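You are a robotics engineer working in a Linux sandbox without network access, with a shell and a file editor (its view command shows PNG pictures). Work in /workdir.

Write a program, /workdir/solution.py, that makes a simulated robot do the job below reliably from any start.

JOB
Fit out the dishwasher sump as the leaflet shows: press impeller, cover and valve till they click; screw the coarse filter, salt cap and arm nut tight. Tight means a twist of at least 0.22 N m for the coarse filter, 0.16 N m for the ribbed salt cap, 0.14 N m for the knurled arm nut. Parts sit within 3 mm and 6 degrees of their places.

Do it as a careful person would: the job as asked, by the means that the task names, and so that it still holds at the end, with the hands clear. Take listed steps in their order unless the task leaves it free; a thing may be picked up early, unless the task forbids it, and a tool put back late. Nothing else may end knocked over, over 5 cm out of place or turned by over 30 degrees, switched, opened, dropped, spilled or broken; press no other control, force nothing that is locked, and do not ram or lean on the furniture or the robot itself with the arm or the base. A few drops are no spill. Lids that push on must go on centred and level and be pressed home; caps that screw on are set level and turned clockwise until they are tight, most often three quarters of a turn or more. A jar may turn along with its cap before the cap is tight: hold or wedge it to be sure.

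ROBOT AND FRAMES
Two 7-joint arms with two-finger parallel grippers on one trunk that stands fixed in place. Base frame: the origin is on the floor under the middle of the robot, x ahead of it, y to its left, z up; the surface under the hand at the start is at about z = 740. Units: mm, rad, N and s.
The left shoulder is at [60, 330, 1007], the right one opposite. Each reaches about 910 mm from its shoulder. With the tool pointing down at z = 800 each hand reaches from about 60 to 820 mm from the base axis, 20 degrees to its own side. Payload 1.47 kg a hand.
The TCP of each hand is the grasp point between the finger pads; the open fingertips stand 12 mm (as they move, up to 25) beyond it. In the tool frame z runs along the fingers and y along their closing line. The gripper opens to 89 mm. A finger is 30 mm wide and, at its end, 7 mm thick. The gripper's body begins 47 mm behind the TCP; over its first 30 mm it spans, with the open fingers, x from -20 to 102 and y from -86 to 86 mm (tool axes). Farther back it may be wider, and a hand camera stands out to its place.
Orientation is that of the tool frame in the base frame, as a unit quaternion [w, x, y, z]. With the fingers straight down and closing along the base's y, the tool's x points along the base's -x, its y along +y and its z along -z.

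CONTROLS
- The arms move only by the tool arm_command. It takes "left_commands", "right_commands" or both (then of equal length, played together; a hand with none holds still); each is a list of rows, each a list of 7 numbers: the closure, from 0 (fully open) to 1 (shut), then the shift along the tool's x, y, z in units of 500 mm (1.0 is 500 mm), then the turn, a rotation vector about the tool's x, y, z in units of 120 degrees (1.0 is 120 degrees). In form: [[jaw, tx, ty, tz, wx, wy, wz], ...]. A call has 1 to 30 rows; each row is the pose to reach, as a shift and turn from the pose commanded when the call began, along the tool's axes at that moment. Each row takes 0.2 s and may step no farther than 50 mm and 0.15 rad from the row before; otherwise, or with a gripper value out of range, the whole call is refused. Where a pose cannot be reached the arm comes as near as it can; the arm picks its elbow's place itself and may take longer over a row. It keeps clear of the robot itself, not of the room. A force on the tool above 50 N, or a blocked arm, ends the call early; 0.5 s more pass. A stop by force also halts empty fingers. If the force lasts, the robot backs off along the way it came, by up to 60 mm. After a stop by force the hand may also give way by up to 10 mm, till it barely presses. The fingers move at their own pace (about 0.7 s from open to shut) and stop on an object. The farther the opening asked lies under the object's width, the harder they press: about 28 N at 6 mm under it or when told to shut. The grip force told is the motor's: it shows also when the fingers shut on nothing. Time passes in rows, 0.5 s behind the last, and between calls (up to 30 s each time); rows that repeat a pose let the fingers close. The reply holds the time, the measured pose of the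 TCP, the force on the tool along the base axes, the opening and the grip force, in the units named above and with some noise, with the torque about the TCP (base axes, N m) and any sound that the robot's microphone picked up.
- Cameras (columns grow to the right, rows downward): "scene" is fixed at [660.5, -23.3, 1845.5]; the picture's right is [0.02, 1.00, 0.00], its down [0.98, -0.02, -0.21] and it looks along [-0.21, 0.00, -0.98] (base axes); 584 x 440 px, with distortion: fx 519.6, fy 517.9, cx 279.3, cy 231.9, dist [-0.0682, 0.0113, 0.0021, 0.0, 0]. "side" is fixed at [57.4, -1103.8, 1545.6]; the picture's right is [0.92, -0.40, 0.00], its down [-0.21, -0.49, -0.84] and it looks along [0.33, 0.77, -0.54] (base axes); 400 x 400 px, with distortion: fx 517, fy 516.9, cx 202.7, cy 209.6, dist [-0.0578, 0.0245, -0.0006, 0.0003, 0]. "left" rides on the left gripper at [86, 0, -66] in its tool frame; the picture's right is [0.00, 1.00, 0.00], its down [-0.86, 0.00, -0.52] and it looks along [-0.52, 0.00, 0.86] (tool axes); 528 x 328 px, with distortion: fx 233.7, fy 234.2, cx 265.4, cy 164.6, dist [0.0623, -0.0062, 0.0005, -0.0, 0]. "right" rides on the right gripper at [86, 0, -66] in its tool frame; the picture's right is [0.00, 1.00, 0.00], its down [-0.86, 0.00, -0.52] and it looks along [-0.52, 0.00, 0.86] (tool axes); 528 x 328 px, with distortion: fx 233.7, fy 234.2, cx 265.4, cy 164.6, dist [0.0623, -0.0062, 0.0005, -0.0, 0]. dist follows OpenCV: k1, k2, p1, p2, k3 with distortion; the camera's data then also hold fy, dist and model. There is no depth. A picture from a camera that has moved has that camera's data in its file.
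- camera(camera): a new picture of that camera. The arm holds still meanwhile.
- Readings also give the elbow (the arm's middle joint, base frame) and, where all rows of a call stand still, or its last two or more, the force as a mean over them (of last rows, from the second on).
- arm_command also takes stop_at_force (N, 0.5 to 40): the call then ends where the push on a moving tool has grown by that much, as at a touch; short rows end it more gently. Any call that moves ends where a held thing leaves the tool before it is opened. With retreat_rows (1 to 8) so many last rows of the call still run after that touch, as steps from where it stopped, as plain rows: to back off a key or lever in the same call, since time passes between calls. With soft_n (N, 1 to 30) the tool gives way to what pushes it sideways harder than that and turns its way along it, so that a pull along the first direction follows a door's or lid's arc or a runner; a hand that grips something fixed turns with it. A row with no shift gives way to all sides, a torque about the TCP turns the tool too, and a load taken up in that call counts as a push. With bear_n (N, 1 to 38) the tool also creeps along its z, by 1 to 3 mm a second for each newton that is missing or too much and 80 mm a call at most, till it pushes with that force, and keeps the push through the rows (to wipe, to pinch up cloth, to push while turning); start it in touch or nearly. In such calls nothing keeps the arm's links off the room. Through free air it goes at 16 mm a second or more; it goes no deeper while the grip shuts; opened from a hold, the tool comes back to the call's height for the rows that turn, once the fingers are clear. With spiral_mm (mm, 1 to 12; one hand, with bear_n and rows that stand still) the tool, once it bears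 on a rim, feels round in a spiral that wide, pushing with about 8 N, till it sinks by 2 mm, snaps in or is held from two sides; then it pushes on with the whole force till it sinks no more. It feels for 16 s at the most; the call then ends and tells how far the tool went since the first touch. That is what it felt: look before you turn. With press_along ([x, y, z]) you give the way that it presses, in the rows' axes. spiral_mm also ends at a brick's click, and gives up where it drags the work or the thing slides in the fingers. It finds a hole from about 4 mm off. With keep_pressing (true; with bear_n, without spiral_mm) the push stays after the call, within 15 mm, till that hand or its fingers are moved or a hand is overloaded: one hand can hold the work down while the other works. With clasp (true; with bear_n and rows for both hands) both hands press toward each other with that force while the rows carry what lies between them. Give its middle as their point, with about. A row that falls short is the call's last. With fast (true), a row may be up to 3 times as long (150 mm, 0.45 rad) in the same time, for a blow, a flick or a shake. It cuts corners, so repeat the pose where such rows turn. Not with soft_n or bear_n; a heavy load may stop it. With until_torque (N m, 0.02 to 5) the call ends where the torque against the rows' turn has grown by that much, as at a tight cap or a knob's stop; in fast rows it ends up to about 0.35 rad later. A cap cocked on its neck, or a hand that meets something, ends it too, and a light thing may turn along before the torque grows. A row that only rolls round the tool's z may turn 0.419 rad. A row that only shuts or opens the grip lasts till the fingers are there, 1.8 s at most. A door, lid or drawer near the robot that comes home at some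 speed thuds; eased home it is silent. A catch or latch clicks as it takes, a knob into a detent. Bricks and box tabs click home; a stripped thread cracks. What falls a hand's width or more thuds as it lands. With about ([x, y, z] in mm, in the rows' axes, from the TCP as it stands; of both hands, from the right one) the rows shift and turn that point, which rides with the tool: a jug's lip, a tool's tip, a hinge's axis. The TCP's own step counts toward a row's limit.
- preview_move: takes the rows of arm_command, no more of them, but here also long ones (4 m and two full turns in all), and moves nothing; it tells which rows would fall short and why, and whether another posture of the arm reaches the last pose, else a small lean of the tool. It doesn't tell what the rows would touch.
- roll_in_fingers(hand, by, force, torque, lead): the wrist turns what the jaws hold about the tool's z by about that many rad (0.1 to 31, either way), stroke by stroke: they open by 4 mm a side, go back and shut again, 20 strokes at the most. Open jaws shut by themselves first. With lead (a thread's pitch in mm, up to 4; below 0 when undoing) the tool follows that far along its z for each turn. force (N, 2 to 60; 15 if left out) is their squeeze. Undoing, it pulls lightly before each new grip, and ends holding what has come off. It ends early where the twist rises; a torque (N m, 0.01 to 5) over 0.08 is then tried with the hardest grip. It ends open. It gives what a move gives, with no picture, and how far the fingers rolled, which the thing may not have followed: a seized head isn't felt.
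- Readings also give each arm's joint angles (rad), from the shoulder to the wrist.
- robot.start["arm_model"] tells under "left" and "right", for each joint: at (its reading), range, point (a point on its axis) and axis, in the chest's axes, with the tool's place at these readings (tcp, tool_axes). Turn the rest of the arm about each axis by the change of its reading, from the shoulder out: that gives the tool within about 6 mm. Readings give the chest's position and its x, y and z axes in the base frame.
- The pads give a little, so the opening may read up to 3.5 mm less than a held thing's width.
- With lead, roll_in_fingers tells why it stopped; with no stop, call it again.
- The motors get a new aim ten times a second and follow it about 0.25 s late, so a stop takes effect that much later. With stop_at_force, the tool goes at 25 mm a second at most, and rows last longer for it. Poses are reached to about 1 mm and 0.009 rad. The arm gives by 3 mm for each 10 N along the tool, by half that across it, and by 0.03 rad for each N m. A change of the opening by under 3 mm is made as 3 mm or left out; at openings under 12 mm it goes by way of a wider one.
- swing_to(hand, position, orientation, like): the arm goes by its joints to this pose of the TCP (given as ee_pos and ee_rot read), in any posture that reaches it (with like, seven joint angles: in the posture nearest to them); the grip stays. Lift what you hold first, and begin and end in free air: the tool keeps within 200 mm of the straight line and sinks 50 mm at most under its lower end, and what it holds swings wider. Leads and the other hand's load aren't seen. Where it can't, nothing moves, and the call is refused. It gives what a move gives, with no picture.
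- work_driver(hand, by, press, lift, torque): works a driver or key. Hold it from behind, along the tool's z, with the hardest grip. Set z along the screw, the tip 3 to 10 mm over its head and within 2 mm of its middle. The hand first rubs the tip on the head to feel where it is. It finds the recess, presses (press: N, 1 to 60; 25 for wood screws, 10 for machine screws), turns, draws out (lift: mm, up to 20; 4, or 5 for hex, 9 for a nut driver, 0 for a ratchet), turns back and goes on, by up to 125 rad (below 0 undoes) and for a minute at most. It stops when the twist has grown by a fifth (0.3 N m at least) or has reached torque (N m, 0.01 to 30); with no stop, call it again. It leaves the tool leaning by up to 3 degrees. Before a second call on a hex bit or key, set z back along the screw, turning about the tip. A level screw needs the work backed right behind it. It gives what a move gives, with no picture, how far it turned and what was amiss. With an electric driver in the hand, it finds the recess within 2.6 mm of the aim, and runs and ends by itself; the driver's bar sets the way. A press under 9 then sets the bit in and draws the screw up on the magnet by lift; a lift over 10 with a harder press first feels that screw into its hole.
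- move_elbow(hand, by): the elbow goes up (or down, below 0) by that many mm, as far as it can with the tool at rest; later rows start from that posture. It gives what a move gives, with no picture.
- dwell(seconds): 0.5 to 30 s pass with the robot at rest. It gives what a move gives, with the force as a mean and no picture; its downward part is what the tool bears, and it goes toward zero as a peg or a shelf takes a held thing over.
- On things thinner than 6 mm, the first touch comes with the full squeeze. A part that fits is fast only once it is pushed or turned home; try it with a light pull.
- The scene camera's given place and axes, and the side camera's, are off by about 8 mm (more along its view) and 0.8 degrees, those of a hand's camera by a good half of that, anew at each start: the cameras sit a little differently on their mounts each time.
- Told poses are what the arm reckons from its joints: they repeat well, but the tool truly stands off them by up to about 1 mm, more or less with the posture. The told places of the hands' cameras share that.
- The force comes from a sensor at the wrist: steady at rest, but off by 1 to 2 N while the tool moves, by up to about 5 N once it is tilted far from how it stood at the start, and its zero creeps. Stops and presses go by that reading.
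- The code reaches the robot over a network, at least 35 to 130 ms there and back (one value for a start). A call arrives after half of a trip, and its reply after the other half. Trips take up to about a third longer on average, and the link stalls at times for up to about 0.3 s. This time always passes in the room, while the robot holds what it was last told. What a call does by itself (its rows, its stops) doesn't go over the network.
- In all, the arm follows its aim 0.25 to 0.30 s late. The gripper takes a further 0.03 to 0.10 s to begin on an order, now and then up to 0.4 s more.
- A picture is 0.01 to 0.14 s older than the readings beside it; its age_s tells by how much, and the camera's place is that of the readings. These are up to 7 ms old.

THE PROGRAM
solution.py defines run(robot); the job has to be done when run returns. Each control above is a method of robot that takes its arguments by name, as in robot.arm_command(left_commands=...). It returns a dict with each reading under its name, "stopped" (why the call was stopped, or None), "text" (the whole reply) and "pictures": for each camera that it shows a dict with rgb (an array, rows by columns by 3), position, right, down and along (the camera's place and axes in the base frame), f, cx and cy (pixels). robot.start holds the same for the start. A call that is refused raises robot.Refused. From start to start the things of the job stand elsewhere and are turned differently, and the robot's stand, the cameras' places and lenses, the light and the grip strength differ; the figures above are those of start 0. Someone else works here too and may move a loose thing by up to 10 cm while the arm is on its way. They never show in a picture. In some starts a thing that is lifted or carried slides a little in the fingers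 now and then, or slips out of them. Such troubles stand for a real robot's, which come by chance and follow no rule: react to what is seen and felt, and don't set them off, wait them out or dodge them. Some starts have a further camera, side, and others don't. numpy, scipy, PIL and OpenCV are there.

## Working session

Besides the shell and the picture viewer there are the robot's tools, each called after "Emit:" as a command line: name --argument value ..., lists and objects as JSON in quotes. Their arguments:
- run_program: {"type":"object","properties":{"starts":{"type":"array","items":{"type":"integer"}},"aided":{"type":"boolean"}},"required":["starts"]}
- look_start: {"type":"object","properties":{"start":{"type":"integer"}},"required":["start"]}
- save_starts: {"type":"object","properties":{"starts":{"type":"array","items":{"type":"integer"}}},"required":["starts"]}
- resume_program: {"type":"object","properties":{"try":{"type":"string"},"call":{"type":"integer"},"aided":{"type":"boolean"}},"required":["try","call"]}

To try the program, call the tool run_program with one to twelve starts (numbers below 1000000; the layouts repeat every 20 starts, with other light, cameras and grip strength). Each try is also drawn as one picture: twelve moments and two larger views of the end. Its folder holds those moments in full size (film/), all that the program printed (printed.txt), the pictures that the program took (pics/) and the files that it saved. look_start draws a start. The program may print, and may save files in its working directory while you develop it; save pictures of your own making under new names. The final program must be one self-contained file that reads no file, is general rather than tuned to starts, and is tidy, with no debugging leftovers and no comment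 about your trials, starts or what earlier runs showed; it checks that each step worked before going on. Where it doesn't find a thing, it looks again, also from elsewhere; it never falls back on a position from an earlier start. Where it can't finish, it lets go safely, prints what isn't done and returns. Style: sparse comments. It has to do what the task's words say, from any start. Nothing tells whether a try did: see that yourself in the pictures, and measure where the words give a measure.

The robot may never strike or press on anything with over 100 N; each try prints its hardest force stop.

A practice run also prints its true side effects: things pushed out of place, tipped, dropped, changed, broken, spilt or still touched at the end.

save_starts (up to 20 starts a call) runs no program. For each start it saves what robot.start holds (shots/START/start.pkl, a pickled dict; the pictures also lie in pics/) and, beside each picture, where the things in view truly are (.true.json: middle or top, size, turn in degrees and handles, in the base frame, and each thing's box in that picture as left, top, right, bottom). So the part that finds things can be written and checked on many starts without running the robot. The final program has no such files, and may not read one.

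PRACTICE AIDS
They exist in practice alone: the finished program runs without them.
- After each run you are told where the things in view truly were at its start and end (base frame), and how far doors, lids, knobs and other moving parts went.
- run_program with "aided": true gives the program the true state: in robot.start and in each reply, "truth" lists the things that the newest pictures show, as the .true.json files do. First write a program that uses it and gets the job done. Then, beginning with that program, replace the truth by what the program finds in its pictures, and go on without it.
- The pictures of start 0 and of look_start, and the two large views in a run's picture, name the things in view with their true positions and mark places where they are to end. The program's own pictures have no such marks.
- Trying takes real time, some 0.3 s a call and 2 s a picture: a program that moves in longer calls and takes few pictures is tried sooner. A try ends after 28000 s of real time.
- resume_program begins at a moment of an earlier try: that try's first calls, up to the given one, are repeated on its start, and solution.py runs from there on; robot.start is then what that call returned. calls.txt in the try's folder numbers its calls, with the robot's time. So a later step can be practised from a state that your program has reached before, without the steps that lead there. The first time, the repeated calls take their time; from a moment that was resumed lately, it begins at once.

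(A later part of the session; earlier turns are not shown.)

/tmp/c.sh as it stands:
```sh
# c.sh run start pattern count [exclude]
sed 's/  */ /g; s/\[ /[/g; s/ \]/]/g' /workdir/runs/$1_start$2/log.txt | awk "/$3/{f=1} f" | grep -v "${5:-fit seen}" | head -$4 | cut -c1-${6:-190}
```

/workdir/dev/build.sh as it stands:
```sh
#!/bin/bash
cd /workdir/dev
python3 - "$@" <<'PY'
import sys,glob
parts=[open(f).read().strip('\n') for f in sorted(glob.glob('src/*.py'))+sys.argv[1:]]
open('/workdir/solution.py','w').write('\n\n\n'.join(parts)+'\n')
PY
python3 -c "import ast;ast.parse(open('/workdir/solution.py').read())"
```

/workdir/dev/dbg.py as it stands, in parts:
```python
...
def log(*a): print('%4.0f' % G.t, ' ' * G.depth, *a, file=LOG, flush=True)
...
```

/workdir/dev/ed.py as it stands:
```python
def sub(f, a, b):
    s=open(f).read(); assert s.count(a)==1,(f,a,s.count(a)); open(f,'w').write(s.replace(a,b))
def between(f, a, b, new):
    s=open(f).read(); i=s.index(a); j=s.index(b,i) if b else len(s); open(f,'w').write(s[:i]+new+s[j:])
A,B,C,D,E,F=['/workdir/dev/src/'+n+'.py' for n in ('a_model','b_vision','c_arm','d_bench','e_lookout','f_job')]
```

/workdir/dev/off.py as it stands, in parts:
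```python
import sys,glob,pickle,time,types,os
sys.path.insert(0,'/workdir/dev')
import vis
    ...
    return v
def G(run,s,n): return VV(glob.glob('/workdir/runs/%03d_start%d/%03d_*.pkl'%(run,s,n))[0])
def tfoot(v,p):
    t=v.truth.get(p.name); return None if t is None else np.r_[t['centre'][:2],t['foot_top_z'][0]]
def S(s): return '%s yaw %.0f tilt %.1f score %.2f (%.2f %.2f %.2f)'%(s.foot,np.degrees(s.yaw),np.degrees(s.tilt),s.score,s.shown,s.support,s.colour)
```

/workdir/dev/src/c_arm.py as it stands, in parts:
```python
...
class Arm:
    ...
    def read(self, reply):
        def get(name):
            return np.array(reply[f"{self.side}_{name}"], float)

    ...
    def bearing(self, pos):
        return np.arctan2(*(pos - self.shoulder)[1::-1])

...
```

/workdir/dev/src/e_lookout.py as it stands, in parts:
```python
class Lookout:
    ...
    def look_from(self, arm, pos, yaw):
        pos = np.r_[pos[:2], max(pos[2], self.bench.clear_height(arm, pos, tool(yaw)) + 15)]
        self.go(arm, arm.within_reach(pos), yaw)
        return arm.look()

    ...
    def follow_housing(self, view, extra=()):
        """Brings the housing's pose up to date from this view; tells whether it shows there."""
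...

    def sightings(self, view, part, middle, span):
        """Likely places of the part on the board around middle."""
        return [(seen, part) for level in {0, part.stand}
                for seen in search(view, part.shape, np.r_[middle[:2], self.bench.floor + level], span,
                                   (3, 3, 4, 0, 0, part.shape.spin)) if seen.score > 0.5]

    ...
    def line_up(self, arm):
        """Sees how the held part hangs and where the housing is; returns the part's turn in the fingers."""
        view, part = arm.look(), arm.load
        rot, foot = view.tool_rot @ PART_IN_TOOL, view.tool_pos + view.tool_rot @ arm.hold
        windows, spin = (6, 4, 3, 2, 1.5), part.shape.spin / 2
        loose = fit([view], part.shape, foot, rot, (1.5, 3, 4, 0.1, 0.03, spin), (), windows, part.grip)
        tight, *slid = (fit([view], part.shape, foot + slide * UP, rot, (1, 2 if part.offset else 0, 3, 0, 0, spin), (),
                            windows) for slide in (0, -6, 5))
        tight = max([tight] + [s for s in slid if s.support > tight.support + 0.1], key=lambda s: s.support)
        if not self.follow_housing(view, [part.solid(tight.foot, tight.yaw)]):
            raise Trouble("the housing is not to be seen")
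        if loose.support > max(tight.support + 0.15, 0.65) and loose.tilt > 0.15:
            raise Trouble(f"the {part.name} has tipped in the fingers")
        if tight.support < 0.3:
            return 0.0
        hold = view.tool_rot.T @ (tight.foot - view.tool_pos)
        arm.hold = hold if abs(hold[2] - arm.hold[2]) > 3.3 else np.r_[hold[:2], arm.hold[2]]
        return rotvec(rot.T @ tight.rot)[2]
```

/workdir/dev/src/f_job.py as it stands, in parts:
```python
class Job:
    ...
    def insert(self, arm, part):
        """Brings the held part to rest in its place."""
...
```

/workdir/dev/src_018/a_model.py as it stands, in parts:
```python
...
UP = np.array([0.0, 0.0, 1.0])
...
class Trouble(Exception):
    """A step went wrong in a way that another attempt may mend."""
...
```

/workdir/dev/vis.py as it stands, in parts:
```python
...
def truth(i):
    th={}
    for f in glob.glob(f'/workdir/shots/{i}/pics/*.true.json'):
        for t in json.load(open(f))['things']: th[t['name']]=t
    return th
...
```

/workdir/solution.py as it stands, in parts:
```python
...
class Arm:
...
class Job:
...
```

```bash
cd /workdir/dev; cat > /tmp/p2.py <<'E'
import sys; sys.path.insert(0,'/workdir/dev')
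from ed import *
sub(E,'''    def sightings(self''','''    def seek_housing(self, arm):
        pos = self.bench.deck + 170 * UP
        for turn in (0, 1.2, -1.2, 2.2, -2.2):
            if self.follow_housing(self.look_from(arm, pos, arm.bearing(pos) + turn)):
                return
        raise Trouble("the housing is not to be seen")

    def sightings(self''')
sub(E,'''tight.yaw)]):
            raise Trouble("the housing is not to be seen")''','''tight.yaw)]):
            self.seek_housing(arm)''')
E
python3 /tmp/p2.py
cat > /tmp/t24.py <<'E'
exec(open('/workdir/dev/off.py').read())
ims=[]
for r,s,n in ((16,80,37),(16,85,30),(16,86,26),(16,83,34),(18,110,46),(18,110,47)):
    v=G(r,s,n); nm=glob.glob('/workdir/runs/%03d_start%d/%03d_*.pkl'%(r,s,n))[0].split('/')[-1][4:-4].replace('_',' ')
    t=v.truth.get(nm); print(r,s,n,nm,t and (np.array(t['centre'])-v.bench.deck,t['tilt'],t['yaw'],t['foot_top_z'],t.get('size')))
    ims.append(np.clip(255*(v.rgb/255)**0.8,0,255).astype(np.uint8)[...,::-1])
cv2.imwrite('/tmp/e02.png',np.vstack([np.hstack(ims[:3]),np.hstack(ims[3:])]))
E
python3 /tmp/t24.py; grep -h -A12 "DROP" /workdir/runs/01[67]_start*/log.txt | grep "look.*TRUE" | awk '{print $3, $NF}' | sed 's/^[0-9]*_//' | sort | uniq -c | awk '{printf "%s:%s(x%s) ", $2,$3,$1}'
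```

```text
16 80 37 coarse filter (array([-34.01, 264.09, -20.  ]), 74, -112.0, [740.0, 844.0], [66.0, 66.0, 56.0])
16 85 30 check valve (array([-71.57, 221.12, -36.  ]), 180, -78.0, [762.0, 791.0], [23.0, 23.0, 29.0])
16 86 26 check valve (array([ -9.35, 237.17, -38.  ]), 92, 94.0, [757.0, 790.0], [23.0, 23.0, 29.0])
16 83 34 check valve (array([53.32, 36.13,  8.  ]), 53, -105.0, [801.0, 839.0], [23.0, 23.0, 29.0])
18 110 46 coarse filter (array([-47.34,  66.33,  28.  ]), 42, 115.0, [796.0, 884.0], [66.0, 66.0, 56.0])
18 110 47 coarse filter (array([-42.97,  59.11,  28.  ]), 42, 115.0, [796.0, 884.0], [66.0, 66.0, 56.0])
bearing_ring:0(x11) bearing_ring:25(x3) check_valve:0(x7) check_valve:180(x3) check_valve:53(x3) check_valve:92(x3) coarse_filter:0(x6) coarse_filter:74(x6) knurled_arm_nut:0(x4) pump_cover:0(x1) pump_impeller:0(x16) pump_impeller:124(x3) ribbed_salt_cap:0(x7) ribbed_salt_cap:13(x3) ribbed_salt_cap:5(x3) ribbed_salt_cap:89(x1) seal_ring:0(x19) seal_ring:18(x5) seal_ring:20(x4) seal_ring:24(x3) seal_ring:26(x3) seal_ring:27(x12) seal_ring:29(x3) seal_ring:62(x3) short_spray_arm:0(x15) short_spray_arm:15(x2) short_spray_arm:16(x3) short_spray_arm:164(x2) short_spray_arm:178(x2) short_spray_arm:18(x6) short_spray_arm:4(x8) short_spray_arm:5(x3) short_spray_arm:7(x3) short_spray_arm:9(x5) thrust_washer:0(x11) 
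```

View /tmp/e02.png

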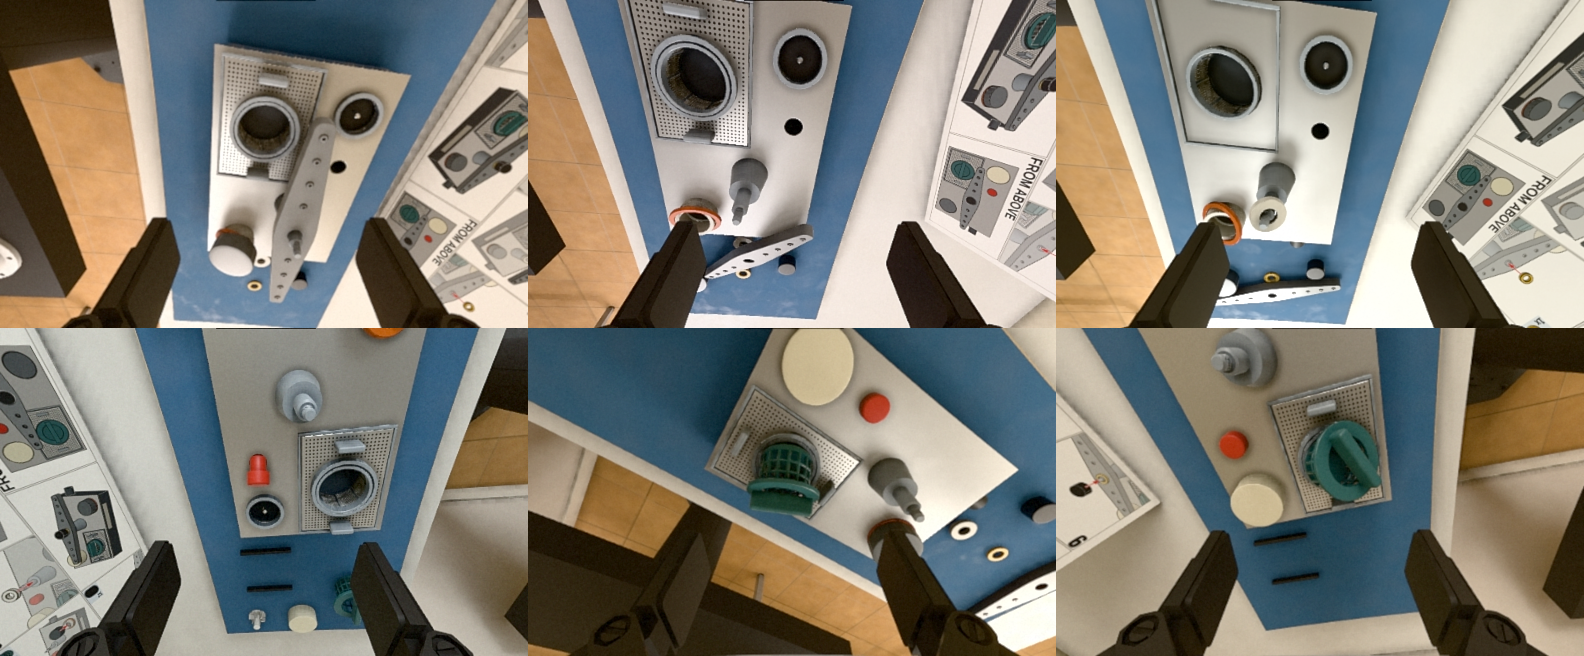

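```bash
cd /workdir/dev; cat > /tmp/x6.py <<'E'
import os
RNG = np.random.default_rng(int.from_bytes(os.urandom(4), 'little'))
G.hang = RNG.random() < 0.65; G.done = set()
_nudge = Arm.nudge
def nudge(self, *a):
    if G.hang: return log('INJECT no nudge')
    return _nudge(self, *a)
Arm.nudge = nudge
_insert = Job.insert
def insert(self, arm, part):
    _insert(self, arm, part)
    if part.offset: G.hang = False; return
    if part.name in G.done: return
    G.done.add(part.name); r = RNG.random()
    if part.fit == 'screw' and r < 0.25: log('INJECT slid'); arm.hold[2] += 3
    elif r > (0.7 if part.fit == 'screw' else 0.9): log('INJECT trouble'); raise Trouble('injected')
Job.insert = insert
E
./build.sh dbg.py /tmp/x6.py; python3 -c "
import ast,builtins
src=open('/workdir/solution.py').read(); compile(src,'s','exec'); print(len(src.splitlines()))"
```

```text
1504
```

Emit:
run_program --starts '[120,121,122,123,124,125,126,127,128,129]' --aided true

```text
start 120: the program ran to its end; ended at 884 s after 394 calls; force stops 0; side effects: none; picture: runs/019_start120/film.png
truly, at the start (base frame, mm): micro filter middle [463.0, 135.0, 785.0], turned -90.0 degrees; flat filter middle [598.0, 180.0, 781.0], turned -90.0 degrees; seal ring middle [453.0, -265.0, 764.0], turned -90.0 degrees; bearing ring middle [538.0, -265.0, 765.0], turned -90.0 degrees; short spray arm middle [538.0, -440.0, 769.0], turned 0.0 degrees; thrust washer middle [538.0, -345.0, 764.0], turned -90.0 degrees; pump impeller middle [628.0, 305.0, 774.0], turned -90.0 degrees; pump cover middle [543.0, 305.0, 773.0], turned -90.0 degrees; check valve middle [463.0, 305.0, 776.0], turned -90.0 degrees; coarse filter middle [463.0, 225.0, 790.0], turned -90.0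 degrees; ribbed salt cap middle [453.0, -355.0, 771.0], turned -90.0 degrees; knurled arm nut middle [613.0, -305.0, 771.0], turned -90.0 degrees; sump housing middle [538.0, -76.0, 823.0], turned -90.0 degrees; sump kit board middle [538.0, -65.0, 755.0], turned -90.0 degrees
truly, at the end (base frame, mm): micro filter middle [506.0, 0.0, 801.0], turned -85.0 degrees; flat filter middle [506.0, 0.0, 823.0], turned -90.0 degrees; seal ring middle [490.0, -157.0, 814.0], turned -86.0 degrees; bearing ring middle [549.0, -95.0, 849.0], turned -87.0 degrees; short spray arm middle [549.0, -95.0, 860.0], turned 90.0 degrees; thrust washer middle [550.0, -94.0, 869.0], turned -93.0 degrees; pump impeller middle [589.0, 25.0, 817.0], turned -89.0 degrees; pump cover middle [589.0, 25.0, 823.0], turned -87.0 degrees; check valve middle [591.0, -35.0, 811.0], turned -90.0 degrees; coarse filter middle [505.0, -1.0, 817.0], turned 110.0 degrees; ribbed salt cap middle [491.0, -157.0, 826.0], turned -91.0 degrees; knurled arm nut middle [550.0, -95.0, 881.0], turned -92.0 degrees; sump housing middle [538.0, -76.0, 823.0], turned -90.0 degrees; sump kit board middle [538.0, -65.0, 755.0], turned -90.0 degrees; sump leaflet middle [817.0, -27.0, 873.0], turned -92.0 degrees
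the seal ring does not sit right.
undone 0 []

start 121: the program ran to its end; ended at 832 s after 356 calls; force stops 1, the hardest at 50 N; side effects: none; picture: runs/019_start121/film.png
truly, at the start (base frame, mm): micro filter middle [513.0, 185.0, 785.0], turned -90.0 degrees; flat filter middle [648.0, 230.0, 781.0], turned -90.0 degrees; seal ring middle [503.0, -215.0, 764.0], turned -90.0 degrees; bearing ring middle [588.0, -215.0, 765.0], turned -90.0 degrees; short spray arm middle [588.0, -390.0, 769.0], turned 0.0 degrees; thrust washer middle [588.0, -295.0, 764.0], turned -90.0 degrees; pump impeller middle [678.0, 355.0, 774.0], turned -90.0 degrees; pump cover middle [593.0, 355.0, 773.0], turned -90.0 degrees; check valve middle [513.0, 355.0, 776.0], turned -90.0 degrees; coarse filter middle [513.0, 275.0, 790.0], turned -90.0 degrees; ribbed salt cap middle [503.0, -305.0, 771.0], turned -90.0 degrees; knurled arm nut middle [663.0, -255.0, 771.0], turned -90.0 degrees; sump housing middle [588.0, -26.0, 823.0], turned -90.0 degrees; sump kit board middle [588.0, -15.0, 755.0], turned -90.0 degrees
truly, at the end (base frame, mm): micro filter middle [555.0, 50.0, 801.0], turned -87.0 degrees; flat filter middle [555.0, 50.0, 823.0], turned -90.0 degrees; seal ring middle [541.0, -106.0, 814.0], turned -97.0 degrees; bearing ring middle [599.0, -45.0, 849.0], turned -90.0 degrees; short spray arm middle [598.0, -44.0, 860.0], turned 89.0 degrees; thrust washer middle [598.0, -44.0, 869.0], turned -96.0 degrees; pump impeller middle [639.0, 75.0, 817.0], turned -86.0 degrees; pump cover middle [639.0, 75.0, 823.0], turned -176.0 degrees; check valve middle [640.0, 15.0, 811.0], turned -92.0 degrees; coarse filter middle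 [555.0, 50.0, 817.0], turned 117.0 degrees; ribbed salt cap middle [540.0, -106.0, 826.0], turned -78.0 degrees; knurled arm nut middle [599.0, -45.0, 881.0], turned -80.0 degrees; sump housing middle [587.0, -26.0, 823.0], turned -90.0 degrees; sump kit board middle [588.0, -15.0, 755.0], turned -90.0 degrees
the seal ring does not sit right.
the fingers missed the seal ring.
undone 0 []

start 122: the program ran to its end; ended at 981 s after 469 calls; force stops 0; side effects: none; picture: runs/019_start122/film.png
truly, at the start (base frame, mm): micro filter middle [563.0, 185.0, 785.0], turned -90.0 degrees; flat filter middle [698.0, 230.0, 781.0], turned -90.0 degrees; seal ring middle [553.0, -215.0, 764.0], turned -90.0 degrees; bearing ring middle [638.0, -215.0, 765.0], turned -90.0 degrees; short spray arm middle [638.0, -390.0, 769.0], turned 0.0 degrees; thrust washer middle [638.0, -295.0, 764.0], turned -90.0 degrees; pump impeller middle [728.0, 355.0, 774.0], turned -90.0 degrees; pump cover middle [643.0, 355.0, 773.0], turned -90.0 degrees; check valve middle [563.0, 355.0, 776.0], turned -90.0 degrees; coarse filter middle [563.0, 275.0, 790.0], turned -90.0 degrees; ribbed salt cap middle [553.0, -305.0, 771.0], turned -90.0 degrees; knurled arm nut middle [713.0, -255.0, 771.0], turned -90.0 degrees; sump housing middle [638.0, -26.0, 823.0], turned -90.0 degrees; sump kit board middle [638.0, -15.0, 755.0], turned -90.0 degrees
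truly, at the end (base frame, mm): micro filter middle [601.0, 50.0, 801.0], turned -86.0 degrees; flat filter middle [602.0, 50.0, 823.0], turned -90.0 degrees; seal ring middle [590.0, -106.0, 814.0], turned -148.0 degrees; bearing ring middle [647.0, -44.0, 849.0], turned -90.0 degrees; short spray arm middle [647.0, -44.0, 860.0], turned -90.0 degrees; thrust washer middle [647.0, -44.0, 869.0], turned -86.0 degrees; pump impeller middle [685.0, 77.0, 817.0], turned -83.0 degrees; pump cover middle [685.0, 77.0, 823.0], turned -143.0 degrees; check valve middle [688.0, 17.0, 811.0], turned -89.0 degrees; coarse filter middle [601.0, 50.0, 817.0], turned 118.0 degrees; ribbed salt cap middle [590.0, -106.0, 826.0], turned -76.0 degrees; knurled arm nut middle [647.0, -44.0, 881.0], turned -80.0 degrees; sump housing middle [635.0, -25.0, 823.0], turned -89.0 degrees; sump kit board middle [638.0, -15.0, 755.0], turned -90.0 degrees
injected.
the seal ring does not sit right.
the seal ring does not sit right.
injected.
undone 0 []

start 123: the program ran to its end; ended at 949 s after 454 calls; force stops 0; side effects: none; picture: runs/019_start123/film.png
truly, at the start (base frame, mm): micro filter middle [563.0, 135.0, 785.0], turned -90.0 degrees; flat filter middle [698.0, 180.0, 781.0], turned -90.0 degrees; seal ring middle [553.0, -265.0, 764.0], turned -90.0 degrees; bearing ring middle [638.0, -265.0, 765.0], turned -90.0 degrees; short spray arm middle [638.0, -440.0, 769.0], turned 0.0 degrees; thrust washer middle [638.0, -345.0, 764.0], turned -90.0 degrees; pump impeller middle [728.0, 305.0, 774.0], turned -90.0 degrees; pump cover middle [643.0, 305.0, 773.0], turned -90.0 degrees; check valve middle [563.0, 305.0, 776.0], turned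 -90.0 degrees; coarse filter middle [563.0, 225.0, 790.0], turned -90.0 degrees; ribbed salt cap middle [553.0, -355.0, 771.0], turned -90.0 degrees; knurled arm nut middle [713.0, -305.0, 771.0], turned -90.0 degrees; sump housing middle [638.0, -76.0, 823.0], turned -90.0 degrees; sump kit board middle [638.0, -65.0, 755.0], turned -90.0 degrees
truly, at the end (base frame, mm): micro filter middle [604.0, -1.0, 801.0], turned -85.0 degrees; flat filter middle [604.0, -2.0, 823.0], turned -90.0 degrees; seal ring middle [590.0, -157.0, 814.0], turned -94.0 degrees; bearing ring middle [649.0, -96.0, 849.0], turned -90.0 degrees; short spray arm middle [648.0, -95.0, 860.0], turned 90.0 degrees; thrust washer middle [649.0, -95.0, 869.0], turned -96.0 degrees; pump impeller middle [688.0, 24.0, 817.0], turned -83.0 degrees; pump cover middle [688.0, 24.0, 823.0], turned -83.0 degrees; check valve middle [690.0, -36.0, 811.0], turned -119.0 degrees; coarse filter middle [604.0, -1.0, 817.0], turned 116.0 degrees; ribbed salt cap middle [591.0, -157.0, 826.0], turned -76.0 degrees; knurled arm nut middle [649.0, -96.0, 881.0], turned -80.0 degrees; sump housing middle [637.0, -76.0, 823.0], turned -90.0 degrees; sump kit board middle [638.0, -65.0, 755.0], turned -90.0 degrees; sump leaflet middle [993.0, 26.0, 873.0], turned -89.0 degrees
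the seal ring does not sit right.
injected.
injected.
undone 0 []

start 124: the program ran to its end; ended at 1220 s after 527 calls; force stops 0; side effects: none; picture: runs/019_start124/film.png
truly, at the start (base frame, mm): micro filter middle [563.0, 85.0, 785.0], turned -90.0 degrees; flat filter middle [698.0, 130.0, 781.0], turned -90.0 degrees; seal ring middle [553.0, -315.0, 764.0], turned -90.0 degrees; bearing ring middle [638.0, -315.0, 765.0], turned -90.0 degrees; short spray arm middle [638.0, -490.0, 769.0], turned 0.0 degrees; thrust washer middle [638.0, -395.0, 764.0], turned -90.0 degrees; pump impeller middle [728.0, 255.0, 774.0], turned -90.0 degrees; pump cover middle [643.0, 255.0, 773.0], turned -90.0 degrees; check valve middle [563.0, 255.0, 776.0], turned -90.0 degrees; coarse filter middle [563.0, 175.0, 790.0], turned -90.0 degrees; ribbed salt cap middle [553.0, -405.0, 771.0], turned -90.0 degrees; knurled arm nut middle [713.0, -355.0, 771.0], turned -90.0 degrees; sump housing middle [638.0, -126.0, 823.0], turned -90.0 degrees; sump kit board middle [638.0, -115.0, 755.0], turned -90.0 degrees
truly, at the end (base frame, mm): micro filter middle [604.0, -50.0, 801.0], turned -83.0 degrees; flat filter middle [604.0, -50.0, 823.0], turned -90.0 degrees; seal ring middle [591.0, -205.0, 814.0], turned -95.0 degrees; bearing ring middle [649.0, -145.0, 849.0], turned -89.0 degrees; short spray arm middle [649.0, -145.0, 860.0], turned 90.0 degrees; thrust washer middle [648.0, -145.0, 869.0], turned -95.0 degrees; pump impeller middle [689.0, -25.0, 817.0], turned -107.0 degrees; pump cover middle [689.0, -25.0, 823.0], turned 1.0 degrees; check valve middle [691.0, -85.0, 811.0], turned -162.0 degrees; coarse filter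 middle [605.0, -50.0, 817.0], turned 112.0 degrees; ribbed salt cap middle [591.0, -206.0, 826.0], turned -76.0 degrees; knurled arm nut middle [649.0, -145.0, 881.0], turned -80.0 degrees; sump housing middle [637.0, -125.0, 823.0], turned -90.0 degrees; sump kit board middle [638.0, -115.0, 755.0], turned -90.0 degrees; sump leaflet middle [916.0, -35.0, 873.0], turned -92.0 degrees
the left hand was stopped as it rose.
injected.
injected.
undone 0 []

start 125: the program ran to its end; ended at 788 s after 360 calls; force stops 0; side effects: none; picture: runs/019_start125/film.png
truly, at the start (base frame, mm): micro filter middle [463.0, 85.0, 785.0], turned -90.0 degrees; flat filter middle [598.0, 130.0, 781.0], turned -90.0 degrees; seal ring middle [453.0, -315.0, 764.0], turned -90.0 degrees; bearing ring middle [538.0, -315.0, 765.0], turned -90.0 degrees; short spray arm middle [538.0, -490.0, 769.0], turned 0.0 degrees; thrust washer middle [538.0, -395.0, 764.0], turned -90.0 degrees; pump impeller middle [628.0, 255.0, 774.0], turned -90.0 degrees; pump cover middle [543.0, 255.0, 773.0], turned -90.0 degrees; check valve middle [463.0, 255.0, 776.0], turned -90.0 degrees; coarse filter middle [463.0, 175.0, 790.0], turned -90.0 degrees; ribbed salt cap middle [453.0, -405.0, 771.0], turned -90.0 degrees; knurled arm nut middle [613.0, -355.0, 771.0], turned -90.0 degrees; sump housing middle [538.0, -126.0, 823.0], turned -90.0 degrees; sump kit board middle [538.0, -115.0, 755.0], turned -90.0 degrees
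truly, at the end (base frame, mm): micro filter middle [504.0, -50.0, 801.0], turned -85.0 degrees; flat filter middle [505.0, -50.0, 823.0], turned -90.0 degrees; seal ring middle [491.0, -207.0, 814.0], turned -92.0 degrees; bearing ring middle [549.0, -145.0, 849.0], turned -86.0 degrees; short spray arm middle [549.0, -145.0, 860.0], turned 89.0 degrees; thrust washer middle [549.0, -145.0, 869.0], turned -92.0 degrees; pump impeller middle [589.0, -25.0, 817.0], turned -86.0 degrees; pump cover middle [589.0, -25.0, 823.0], turned -131.0 degrees; check valve middle [590.0, -85.0, 811.0], turned -85.0 degrees; coarse filter middle [505.0, -51.0, 817.0], turned 107.0 degrees; ribbed salt cap middle [490.0, -207.0, 826.0], turned -87.0 degrees; knurled arm nut middle [549.0, -145.0, 881.0], turned -91.0 degrees; sump housing middle [537.0, -126.0, 823.0], turned -90.0 degrees; sump kit board middle [538.0, -115.0, 755.0], turned -90.0 degrees; sump leaflet middle [864.0, -22.0, 873.0], turned -75.0 degrees
the left hand met something.
undone 0 []

start 126: the program ran to its end; ended at 951 s after 408 calls; force stops 0; side effects: none; picture: runs/019_start126/film.png
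truly, at the start (base frame, mm): micro filter middle [463.0, 85.0, 785.0], turned -90.0 degrees; flat filter middle [598.0, 130.0, 781.0], turned -90.0 degrees; seal ring middle [453.0, -315.0, 764.0], turned -90.0 degrees; bearing ring middle [538.0, -315.0, 765.0], turned -90.0 degrees; short spray arm middle [538.0, -490.0, 769.0], turned 0.0 degrees; thrust washer middle [538.0, -395.0, 764.0], turned -90.0 degrees; pump impeller middle [628.0, 255.0, 774.0], turned -90.0 degrees; pump cover middle [543.0, 255.0, 773.0], turned -90.0 degrees; check valve middle [463.0, 255.0, 776.0], turned -90.0 degrees; coarse filter middle [463.0, 175.0, 790.0], turned -90.0 degrees; ribbed salt cap middle [453.0, -405.0, 771.0], turned -90.0 degrees; knurled arm nut middle [613.0, -355.0, 771.0], turned -90.0 degrees; sump housing middle [538.0, -126.0, 823.0], turned -90.0 degrees; sump kit board middle [538.0, -115.0, 755.0], turned -90.0 degrees
truly, at the end (base frame, mm): micro filter middle [503.0, -51.0, 801.0], turned -85.0 degrees; flat filter middle [503.0, -50.0, 823.0], turned -90.0 degrees; seal ring middle [492.0, -206.0, 814.0], turned -89.0 degrees; bearing ring middle [549.0, -145.0, 849.0], turned -89.0 degrees; short spray arm middle [549.0, -144.0, 860.0], turned -90.0 degrees; thrust washer middle [549.0, -144.0, 869.0], turned -90.0 degrees; pump impeller middle [587.0, -24.0, 817.0], turned -86.0 degrees; pump cover middle [587.0, -24.0, 823.0], turned -175.0 degrees; check valve middle [590.0, -84.0, 811.0], turned -86.0 degrees; coarse filter middle [503.0, -50.0, 817.0], turned 104.0 degrees; ribbed salt cap middle [491.0, -206.0, 826.0], turned -89.0 degrees; knurled arm nut middle [549.0, -144.0, 881.0], turned -96.0 degrees; sump housing middle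 [537.0, -125.0, 823.0], turned -90.0 degrees; sump kit board middle [538.0, -115.0, 755.0], turned -90.0 degrees
the seal ring does not sit right.
the fingers missed the seal ring.
the fingers missed the seal ring.
injected.
injected.
undone 0 []

start 127: the program ran to its end; ended at 894 s after 412 calls; force stops 0; side effects: none; picture: runs/019_start127/film.png
truly, at the start (base frame, mm): micro filter middle [513.0, 185.0, 785.0], turned -90.0 degrees; flat filter middle [648.0, 230.0, 781.0], turned -90.0 degrees; seal ring middle [503.0, -215.0, 764.0], turned -90.0 degrees; bearing ring middle [588.0, -215.0, 765.0], turned -90.0 degrees; short spray arm middle [588.0, -390.0, 769.0], turned 0.0 degrees; thrust washer middle [588.0, -295.0, 764.0], turned -90.0 degrees; pump impeller middle [678.0, 355.0, 774.0], turned -90.0 degrees; pump cover middle [593.0, 355.0, 773.0], turned -90.0 degrees; check valve middle [513.0, 355.0, 776.0], turned -90.0 degrees; coarse filter middle [513.0, 275.0, 790.0], turned -90.0 degrees; ribbed salt cap middle [503.0, -305.0, 771.0], turned -90.0 degrees; knurled arm nut middle [663.0, -255.0, 771.0], turned -90.0 degrees; sump housing middle [588.0, -26.0, 823.0], turned -90.0 degrees; sump kit board middle [588.0, -15.0, 755.0], turned -90.0 degrees
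truly, at the end (base frame, mm): micro filter middle [554.0, 49.0, 801.0], turned -87.0 degrees; flat filter middle [555.0, 49.0, 823.0], turned -90.0 degrees; seal ring middle [541.0, -108.0, 814.0], turned -100.0 degrees; bearing ring middle [600.0, -45.0, 849.0], turned -84.0 degrees; short spray arm middle [599.0, -45.0, 860.0], turned 90.0 degrees; thrust washer middle [600.0, -44.0, 869.0], turned -108.0 degrees; pump impeller middle [639.0, 75.0, 817.0], turned -86.0 degrees; pump cover middle [639.0, 75.0, 823.0], turned -146.0 degrees; check valve middle [641.0, 15.0, 811.0], turned -92.0 degrees; coarse filter middle [555.0, 49.0, 817.0], turned 117.0 degrees; ribbed salt cap middle [542.0, -107.0, 826.0], turned -78.0 degrees; knurled arm nut middle [600.0, -45.0, 881.0], turned -80.0 degrees; sump housing middle [588.0, -26.0, 823.0], turned -90.0 degrees; sump kit board middle [588.0, -15.0, 755.0], turned -90.0 degrees
injected.
the seal ring does not sit right.
injected.
undone 0 []

start 128: the program ran to its end; ended at 794 s after 368 calls; force stops 0; side effects: none; picture: runs/019_start128/film.png
truly, at the start (base frame, mm): micro filter middle [463.0, 135.0, 785.0], turned -90.0 degrees; flat filter middle [598.0, 180.0, 781.0], turned -90.0 degrees; seal ring middle [453.0, -265.0, 764.0], turned -90.0 degrees; bearing ring middle [538.0, -265.0, 765.0], turned -90.0 degrees; short spray arm middle [538.0, -440.0, 769.0], turned 0.0 degrees; thrust washer middle [538.0, -345.0, 764.0], turned -90.0 degrees; pump impeller middle [628.0, 305.0, 774.0], turned -90.0 degrees; pump cover middle [543.0, 305.0, 773.0], turned -90.0 degrees; check valve middle [463.0, 305.0, 776.0], turned -90.0 degrees; coarse filter middle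 [463.0, 225.0, 790.0], turned -90.0 degrees; ribbed salt cap middle [453.0, -355.0, 771.0], turned -90.0 degrees; knurled arm nut middle [613.0, -305.0, 771.0], turned -90.0 degrees; sump housing middle [538.0, -76.0, 823.0], turned -90.0 degrees; sump kit board middle [538.0, -65.0, 755.0], turned -90.0 degrees
truly, at the end (base frame, mm): micro filter middle [504.0, 0.0, 801.0], turned -86.0 degrees; flat filter middle [505.0, 0.0, 823.0], turned -91.0 degrees; seal ring middle [491.0, -156.0, 814.0], turned -95.0 degrees; bearing ring middle [549.0, -94.0, 849.0], turned -86.0 degrees; short spray arm middle [548.0, -95.0, 860.0], turned 89.0 degrees; thrust washer middle [548.0, -95.0, 869.0], turned -91.0 degrees; pump impeller middle [589.0, 25.0, 817.0], turned -88.0 degrees; pump cover middle [589.0, 25.0, 823.0], turned -162.0 degrees; check valve middle [590.0, -35.0, 811.0], turned -92.0 degrees; coarse filter middle [504.0, 0.0, 817.0], turned 110.0 degrees; ribbed salt cap middle [489.0, -156.0, 826.0], turned -89.0 degrees; knurled arm nut middle [548.0, -94.0, 881.0], turned -91.0 degrees; sump housing middle [536.0, -75.0, 823.0], turned -91.0 degrees; sump kit board middle [538.0, -65.0, 755.0], turned -90.0 degrees; sump leaflet middle [849.0, -107.0, 873.0], turned -81.0 degrees
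undone 0 []

start 129: the program ran to its end; ended at 787 s after 348 calls; force stops 0; side effects: none; picture: runs/019_start129/film.png
truly, at the start (base frame, mm): micro filter middle [413.0, 185.0, 785.0], turned -90.0 degrees; flat filter middle [548.0, 230.0, 781.0], turned -90.0 degrees; seal ring middle [403.0, -215.0, 764.0], turned -90.0 degrees; bearing ring middle [488.0, -215.0, 765.0], turned -90.0 degrees; short spray arm middle [488.0, -390.0, 769.0], turned 0.0 degrees; thrust washer middle [488.0, -295.0, 764.0], turned -90.0 degrees; pump impeller middle [578.0, 355.0, 774.0], turned -90.0 degrees; pump cover middle [493.0, 355.0, 773.0], turned -90.0 degrees; check valve middle [413.0, 355.0, 776.0], turned -90.0 degrees; coarse filter middle [413.0, 275.0, 790.0], turned -90.0 degrees; ribbed salt cap middle [403.0, -305.0, 771.0], turned -90.0 degrees; knurled arm nut middle [563.0, -255.0, 771.0], turned -90.0 degrees; sump housing middle [488.0, -26.0, 823.0], turned -90.0 degrees; sump kit board middle [488.0, -15.0, 755.0], turned -90.0 degrees
truly, at the end (base frame, mm): micro filter middle [455.0, 49.0, 801.0], turned -89.0 degrees; flat filter middle [455.0, 50.0, 823.0], turned -90.0 degrees; seal ring middle [442.0, -106.0, 814.0], turned -92.0 degrees; bearing ring middle [499.0, -45.0, 849.0], turned -90.0 degrees; short spray arm middle [499.0, -45.0, 860.0], turned 88.0 degrees; thrust washer middle [499.0, -45.0, 869.0], turned -92.0 degrees; pump impeller middle [539.0, 75.0, 817.0], turned -92.0 degrees; pump cover middle [539.0, 75.0, 823.0], turned -121.0 degrees; check valve middle [541.0, 15.0, 811.0], turned -100.0 degrees; coarse filter middle [455.0, 49.0, 817.0], turned 112.0 degrees; ribbed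 salt cap middle [441.0, -107.0, 826.0], turned -89.0 degrees; knurled arm nut middle [499.0, -45.0, 881.0], turned -90.0 degrees; sump housing middle [487.0, -26.0, 823.0], turned -90.0 degrees; sump kit board middle [488.0, -15.0, 755.0], turned -90.0 degrees; sump leaflet middle [818.0, -87.0, 873.0], turned -87.0 degrees
injected.
undone 0 []
```

```bash
cd /workdir/dev; rm -rf src_019; cp -r src src_019
/tmp/c.sh 019 121 "> set_right" 26 "fit seen\|follow_hous\|assign\|in_place\|sits\|let_go" 200
```

```text
 271 > set_right seal ring@[-45.9 -91.7 9.3] 0 seen [-45.9 -91.7 9.3] score 0.79 (0.62 0.79 0.84) tilt 15.6 yaw 0.1
 288 not holding r [-27.4 -93.1 44.3] yaw 1.50 F [0.7 -0.6 -0.3] Tz 0.00 w 0.0/23
 290 X grip Trouble('the fingers missed the seal ring')
 290 X set_right Trouble('the fingers missed the seal ring')
 290 X install Trouble('the fingers missed the seal ring')
 290 > install seal ring@[-48.9 -91.5 18.] 0
 290 > hunt seal ring@[-48.9 -91.5 18.] 0 [538.6 -105.3 830.]
 296 look 024_seal_ring TRUE [-44.5 -93.2 0.] -7.0 tilt 0
 296 < hunt seal ring@[-45. -91.7 1.5] -0 [538.6 -105.3 830.] -> 
 296 < release r [-48.9 -91.4 140.6] yaw -0.75 F [0.7 -0.6 -0.4] Tz -0.01 w 88.4/0 -> 
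 299 look 025_seal_ring TRUE [-44.5 -93.2 0.] -7.0 tilt 0
 299 < lay r [-45.2 -91.2 75.3] yaw -0.75 F [0.6 -0.6 -0.4] Tz -0.01 w 88.4/0 seal ring@[-45.9 -92. 0.] 0 -> 
 299 < install seal ring@[-45.9 -92. 0.] 0 -> 
 299 > install flat filter@[60.6 243.8 -41.9] -0
 305 look 026_flat_filter TRUE [60.9 244. -42.] 0.0 tilt 0
 305 < locate l [60.7 243.5 50.8] yaw 1.57 F [0. 0.5 -0.3] Tz 0.00 w 80.7/0 flat filter@[60.9 243.7 -42.] -0 -> 
 316 < grip l [61.1 243.8 -18.2] yaw 1.56 F [0.2 0.5 -0.4] Tz -0.01 w 67.0/28 flat filter@[60.9 243.7 -42.] -0 1.57 -> 
 321 look 027_flat_filter TRUE [-32.1 64. 34.] 1.0 tilt 0
 321 < line_up l [-33.3 65. 57.7] yaw 1.57 F [0.1 0.5 -0.6] Tz 0.01 w 67.0/28 -> 0.00 hold [-0.2 -0.3 23.8]
 326 < lower l [-32.9 64.5 25.7] yaw 1.57 F [-1.3 1. 3.6] Tz 0.00 w 67.0/28 835.76 4 -> 
 332 < wiggle l [-32.2 63.9 23.1] yaw 1.57 F [-1.3 0.7 5.9] Tz -0.03 w 67.0/28 1.20 6 -> 
 332 < ease_in l [-32.2 63.9 23.1] yaw 1.57 F [-1.3 0.7 5.9] Tz -0.03 w 67.0/28 [555.3 48.9 850.8] 835.76 -> 
 332 < insert l [-32.2 63.9 23.1] yaw 1.57 F [-1.3 0.7 5.9] Tz -0.03 w 67.0/28 flat filter@[-32.9 64.1 0.] -0 -> 
 334 < release l [-33.2 64.4 22.7] yaw 1.57 F [0.1 0.4 -0.2] Tz 0.00 w 77.0/0 -> 
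 334 < release l [-33.2 64.4 22.7] yaw 1.57 F [0.1 0.4 -0.2] Tz 0.00 w 77.0/0 -> 
 342 < lower l [-32.7 15.9 46.2] yaw 1.50 F [-2.5 2. 6.8] Tz 0.01 w 0.0/22 858.26 -> 
```

```bash
cd /workdir/runs; for s in 120 121 122 123 126 127; do echo "== $s"; sed 's/  */ /g; s/\[ /[/g; s/ \]/]/g' 019_start$s/log.txt | awk '/> install seal/{f=1} /> install flat/{f=0} f' | grep "> set_right\|not holding\|< grip\|^ *[0-9]* !\|> set_down" | sed 's/seal ring@[^ ]* [^ ]* [^ ]* [-0-9]* //; s/score.*) tilt/tilt/' | cut -c1-150 | tail -n +2; done
```

```text
== 120
 264 > set_right seen [-47.3 -92.2 13.3] tilt 27.9 yaw 0.6
 280 < grip r [-28.9 -90.8 44.8] yaw 1.63 F [0.4 0.1 0.4] Tz 0.00 w 11.5/28 1.63 0 -> 
 282 > set_down r [-28.9 -91.2 74.8] yaw 1.63 F [0.3 0.1 -0.3] Tz 0.00 w 11.2/28 [452.3 -264.4 762.] 0.00
 298 < grip r [-102.7 -201.4 -24.2] yaw 1.74 F [0.2 0.2 0.2] Tz 0.00 w 10.8/28 1.74 -> 
== 121
 271 > set_right seen [-45.9 -91.7 9.3] tilt 15.6 yaw 0.1
 288 not holding r [-27.4 -93.1 44.3] yaw 1.50 F [0.7 -0.6 -0.3] Tz 0.00 w 0.0/23
== 122
 254 > set_right seen [-47.7 -92. 11.7] tilt 25.7 yaw -75.1
 276 < grip r [-29.3 -86.6 44.4] yaw 1.87 F [1. 0.9 0.4] Tz -0.03 w 11.6/28 1.87 0 -> 
 278 > set_down r [-29.5 -86.5 75.] yaw 1.87 F [-0.1 -0.1 0.3] Tz 0.00 w 11.6/28 [553.2 -215.2 762.] 0.00
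 295 < grip r [-105.6 -205.6 -24.2] yaw 1.79 F [0.1 0.1 0.2] Tz 0.00 w 10.8/28 1.80 -> 
 301 ! r [-63.5 -93.8 53.8] yaw 1.70 F [-0.1 0.1 0.3] Tz 0.00 w 0.0/21 ['stopped in row 3 (right hand): the held thing left the tool; the commanded po
 340 > set_right seen [-45.5 -92.3 12.6] tilt 29.6 yaw 3.6
 360 < grip r [-61.3 -82.3 44.2] yaw 1.01 F [0.1 -0.3 0.] Tz 0.01 w 11.2/28 1.01 0 -> 
 362 > set_down r [-61.1 -82.6 74.9] yaw 1.01 F [0.1 0. -0.2] Tz 0.00 w 11.2/28 [554.6 -217.2 762.] 0.23
 386 < grip r [-92.7 -177.9 -24.5] yaw 0.23 F [-0.3 -0.1 0.2] Tz 0.01 w 10.8/28 0.23 -> 
== 123
 273 > set_right seen [-47.2 -91.8 11.6] tilt 22.8 yaw -92.1
 288 < grip r [-27.4 -93.7 44.6] yaw 1.50 F [3. -0.2 0.] Tz 0.02 w 11.7/28 1.50 0 -> 
 290 > set_down r [-28.4 -93.3 74.8] yaw 1.50 F [0.4 -0.2 -0.4] Tz 0.00 w 11.7/28 [552.6 -263.8 762.] 0.00
 306 < grip r [-105.4 -202.9 -24.6] yaw 1.70 F [0.3 -0.4 -0.1] Tz 0.00 w 10.9/28 1.70 -> 
== 126
 290 > set_right seen [-45.6 -92.2 10.] tilt 15.7 yaw 49.3
 314 not holding r [-28.2 -88.7 45.] yaw 1.76 F [0.2 0.4 0.] Tz -0.01 w 0.0/20
 328 > set_right seen [-45.6 -92.3 9.] tilt 14.9 yaw -71.7
 345 not holding r [-28.2 -87.2 44.] yaw 1.85 F [-0.1 0.4 0.2] Tz -0.02 w 0.0/20
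== 127
 257 > set_right seen [-48. -92.6 12.4] tilt 27.8 yaw -59.2
 277 < grip r [-31.9 -83.2 43.9] yaw 2.11 F [-0.3 0. 0.1] Tz 0.00 w 11.1/27 2.11 0 -> 
 279 > set_down r [-32.3 -83.2 74.2] yaw 2.11 F [-0.2 0.3 -0.1] Tz 0.00 w 11.1/28 [503.6 -215.3 762.] 0.00
 297 < grip r [-100.8 -209.6 -24.1] yaw 2.08 F [-0.3 -0.1 -0.2] Tz 0.00 w 10.5/28 2.08 -> 
```

```bash
cd /workdir/runs; sed 's/  */ /g; s/\[ /[/g; s/ \]/]/g' 019_start124/log.txt | grep -v "fit seen\|assign" | grep -B5 -A14 -m1 "stopped as it rose" | cut -c1-220; echo; sed 's/  */ /g; s/\[ /[/g; s/ \]/]/g' 019_start125/log.txt | grep -v "fit seen" | grep -B5 -A10 -m1 "met something" | cut -c1-220; grep -n "50 N\|force on the tool" 019_start121/log.txt | cut -c1-250
```

```text
 589 > install flat filter@[62.2 246.6 -44.6] -1
 596 look 044_flat_filter TRUE [59.1 246. -42.] 0.0 tilt 0
 596 < locate l [61.7 246.1 47.7] yaw 1.56 F [0.1 0.3 -0.2] Tz 0.01 w 80.4/0 flat filter@[59.4 245.4 -42.] -0 -> 
 606 < grip l [59.6 245.2 -17.9] yaw 1.57 F [0.3 0.4 -0.1] Tz 0.00 w 66.9/28 flat filter@[59.4 245.4 -42.] -0 1.57 -> 
 608 ! l [59.9 245.6 73.3] yaw 1.57 F [0. 0.5 -0.1] Tz 0.02 w 0.0/20 ['stopped in row 6 (left hand): the held thing left the tool; the commanded pose is now the measured one']
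 608 X insert Trouble('the left hand was stopped as it rose')
 608 X install Trouble('the left hand was stopped as it rose')
 608 > let_go
 611 < let_go -> 
 611 > install flat filter@[59.4 245.4 -42.] -0
 611 > hunt flat filter@[59.4 245.4 -42.] -0 [698.8 129.7 885.2]
 613 look 045_flat_filter TRUE [60.1 245. -42.] 0.0 tilt 0
 619 look 046_flat_filter TRUE [60.1 245. -42.] 0.0 tilt 0
 619 < poses [,] flat filter [698.8 129.7 885.2] -> [seen [60.5 245.1 -41.5] score 0.80 (1.00 0.80 0.89) tilt 0.3 yaw 0.2, seen [60.5 245.1 -41.5] score 0.80 (1.00 0.80 0.89) tilt 0.3 yaw 0.2] 
 634 look 047_flat_filter TRUE [60.1 245. -42.] 0.0 tilt 0
 634 < locate l [60.1 245.4 50.3] yaw -1.57 F [0.2 0.4 -0.1] Tz 0.01 w 80.8/0 flat filter@[60.5 245.6 -42.] -180 -> 
 634 < hunt flat filter@[60.5 245.6 -42.] -180 [698.8 129.7 885.2] -> 
 636 look 048_flat_filter TRUE [60.1 245. -42.] 0.0 tilt 0
 636 < locate l [60.8 245.8 50.1] yaw -1.57 F [0.1 0.3 -0.4] Tz 0.00 w 80.8/0 flat filter@[60.3 245.3 -42.] -180 -> 
 645 < grip l [59.9 245.1 -18.1] yaw -1.57 F [0.2 0.3 0.] Tz 0.01 w 66.9/27 flat filter@[60.3 245.3 -42.] -180 -1.57 -> 

 74 < touch_board l [-26.5 162.7 -0.9] yaw 1.01 F [0. -0.1 -0.2] Tz -0.01 w 0.0/22 -> bias 0.1
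 74 > install check valve@[-74.6 370.6 -47.5] 0
 80 look 009_check_valve TRUE [-75.1 369.5 -50.] 0.0 tilt 0
 80 < locate l [-74.9 370.7 51.1] yaw 1.13 F [0. -0.2 -0.5] Tz -0.01 w 36.0/0 check valve@[-75.2 369.2 -50.] 0 -> 
 83 ! l [-73.7 369.3 14.1] yaw 1.13 F [-0.2 0.1 0.7] Tz -0.01 w 36.0/0 ["stopped in row 3 (left hand): the force on the tool changed by as much as was asked; the commanded pose now lies on the row's line, as far along as
 84 X grip Trouble('the left hand met something')
 84 X install Trouble('the left hand met something')
 84 > let_go
 84 < let_go -> 
 84 > install check valve@[-75.2 369.2 -50.] 0
 84 > hunt check valve@[-75.2 369.2 -50.] 0 [462.9 254.7 762.]
 88 look 010_check_valve TRUE [-75.1 369.5 -50.] 0.0 tilt 0
 88 assign ['coarse filter@[-120.8 349.2 -50.3] 180'] left []
 95 look 011_check_valve TRUE [-75.1 369.5 -50.] 0.0 tilt 0
 95 < poses [,] check valve [462.9 254.7 762.] -> [seen [-74.8 370.1 -49.1] score 0.81 (1.00 0.83 0.63) tilt 1.0 yaw -81.0, seen [-74.8 370.1 -49.1] score 0.79 (1.00 0.82 0.61) tilt 1.1 yaw 10.0] 
 106 look 012_check_valve TRUE [-75.1 369.5 -50.] 0.0 tilt 0
48: 155    ! l [55.8 89.7 41.7] yaw 1.42 F [-2.6 -0.6  4.1] Tz 0.02 w 0.0/23 ['heard: snap', 'stopped in row 5 (left hand): the force on the tool passed its limit at 50 N (the readings are from after the stop); the commanded pose is now the measured 
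```

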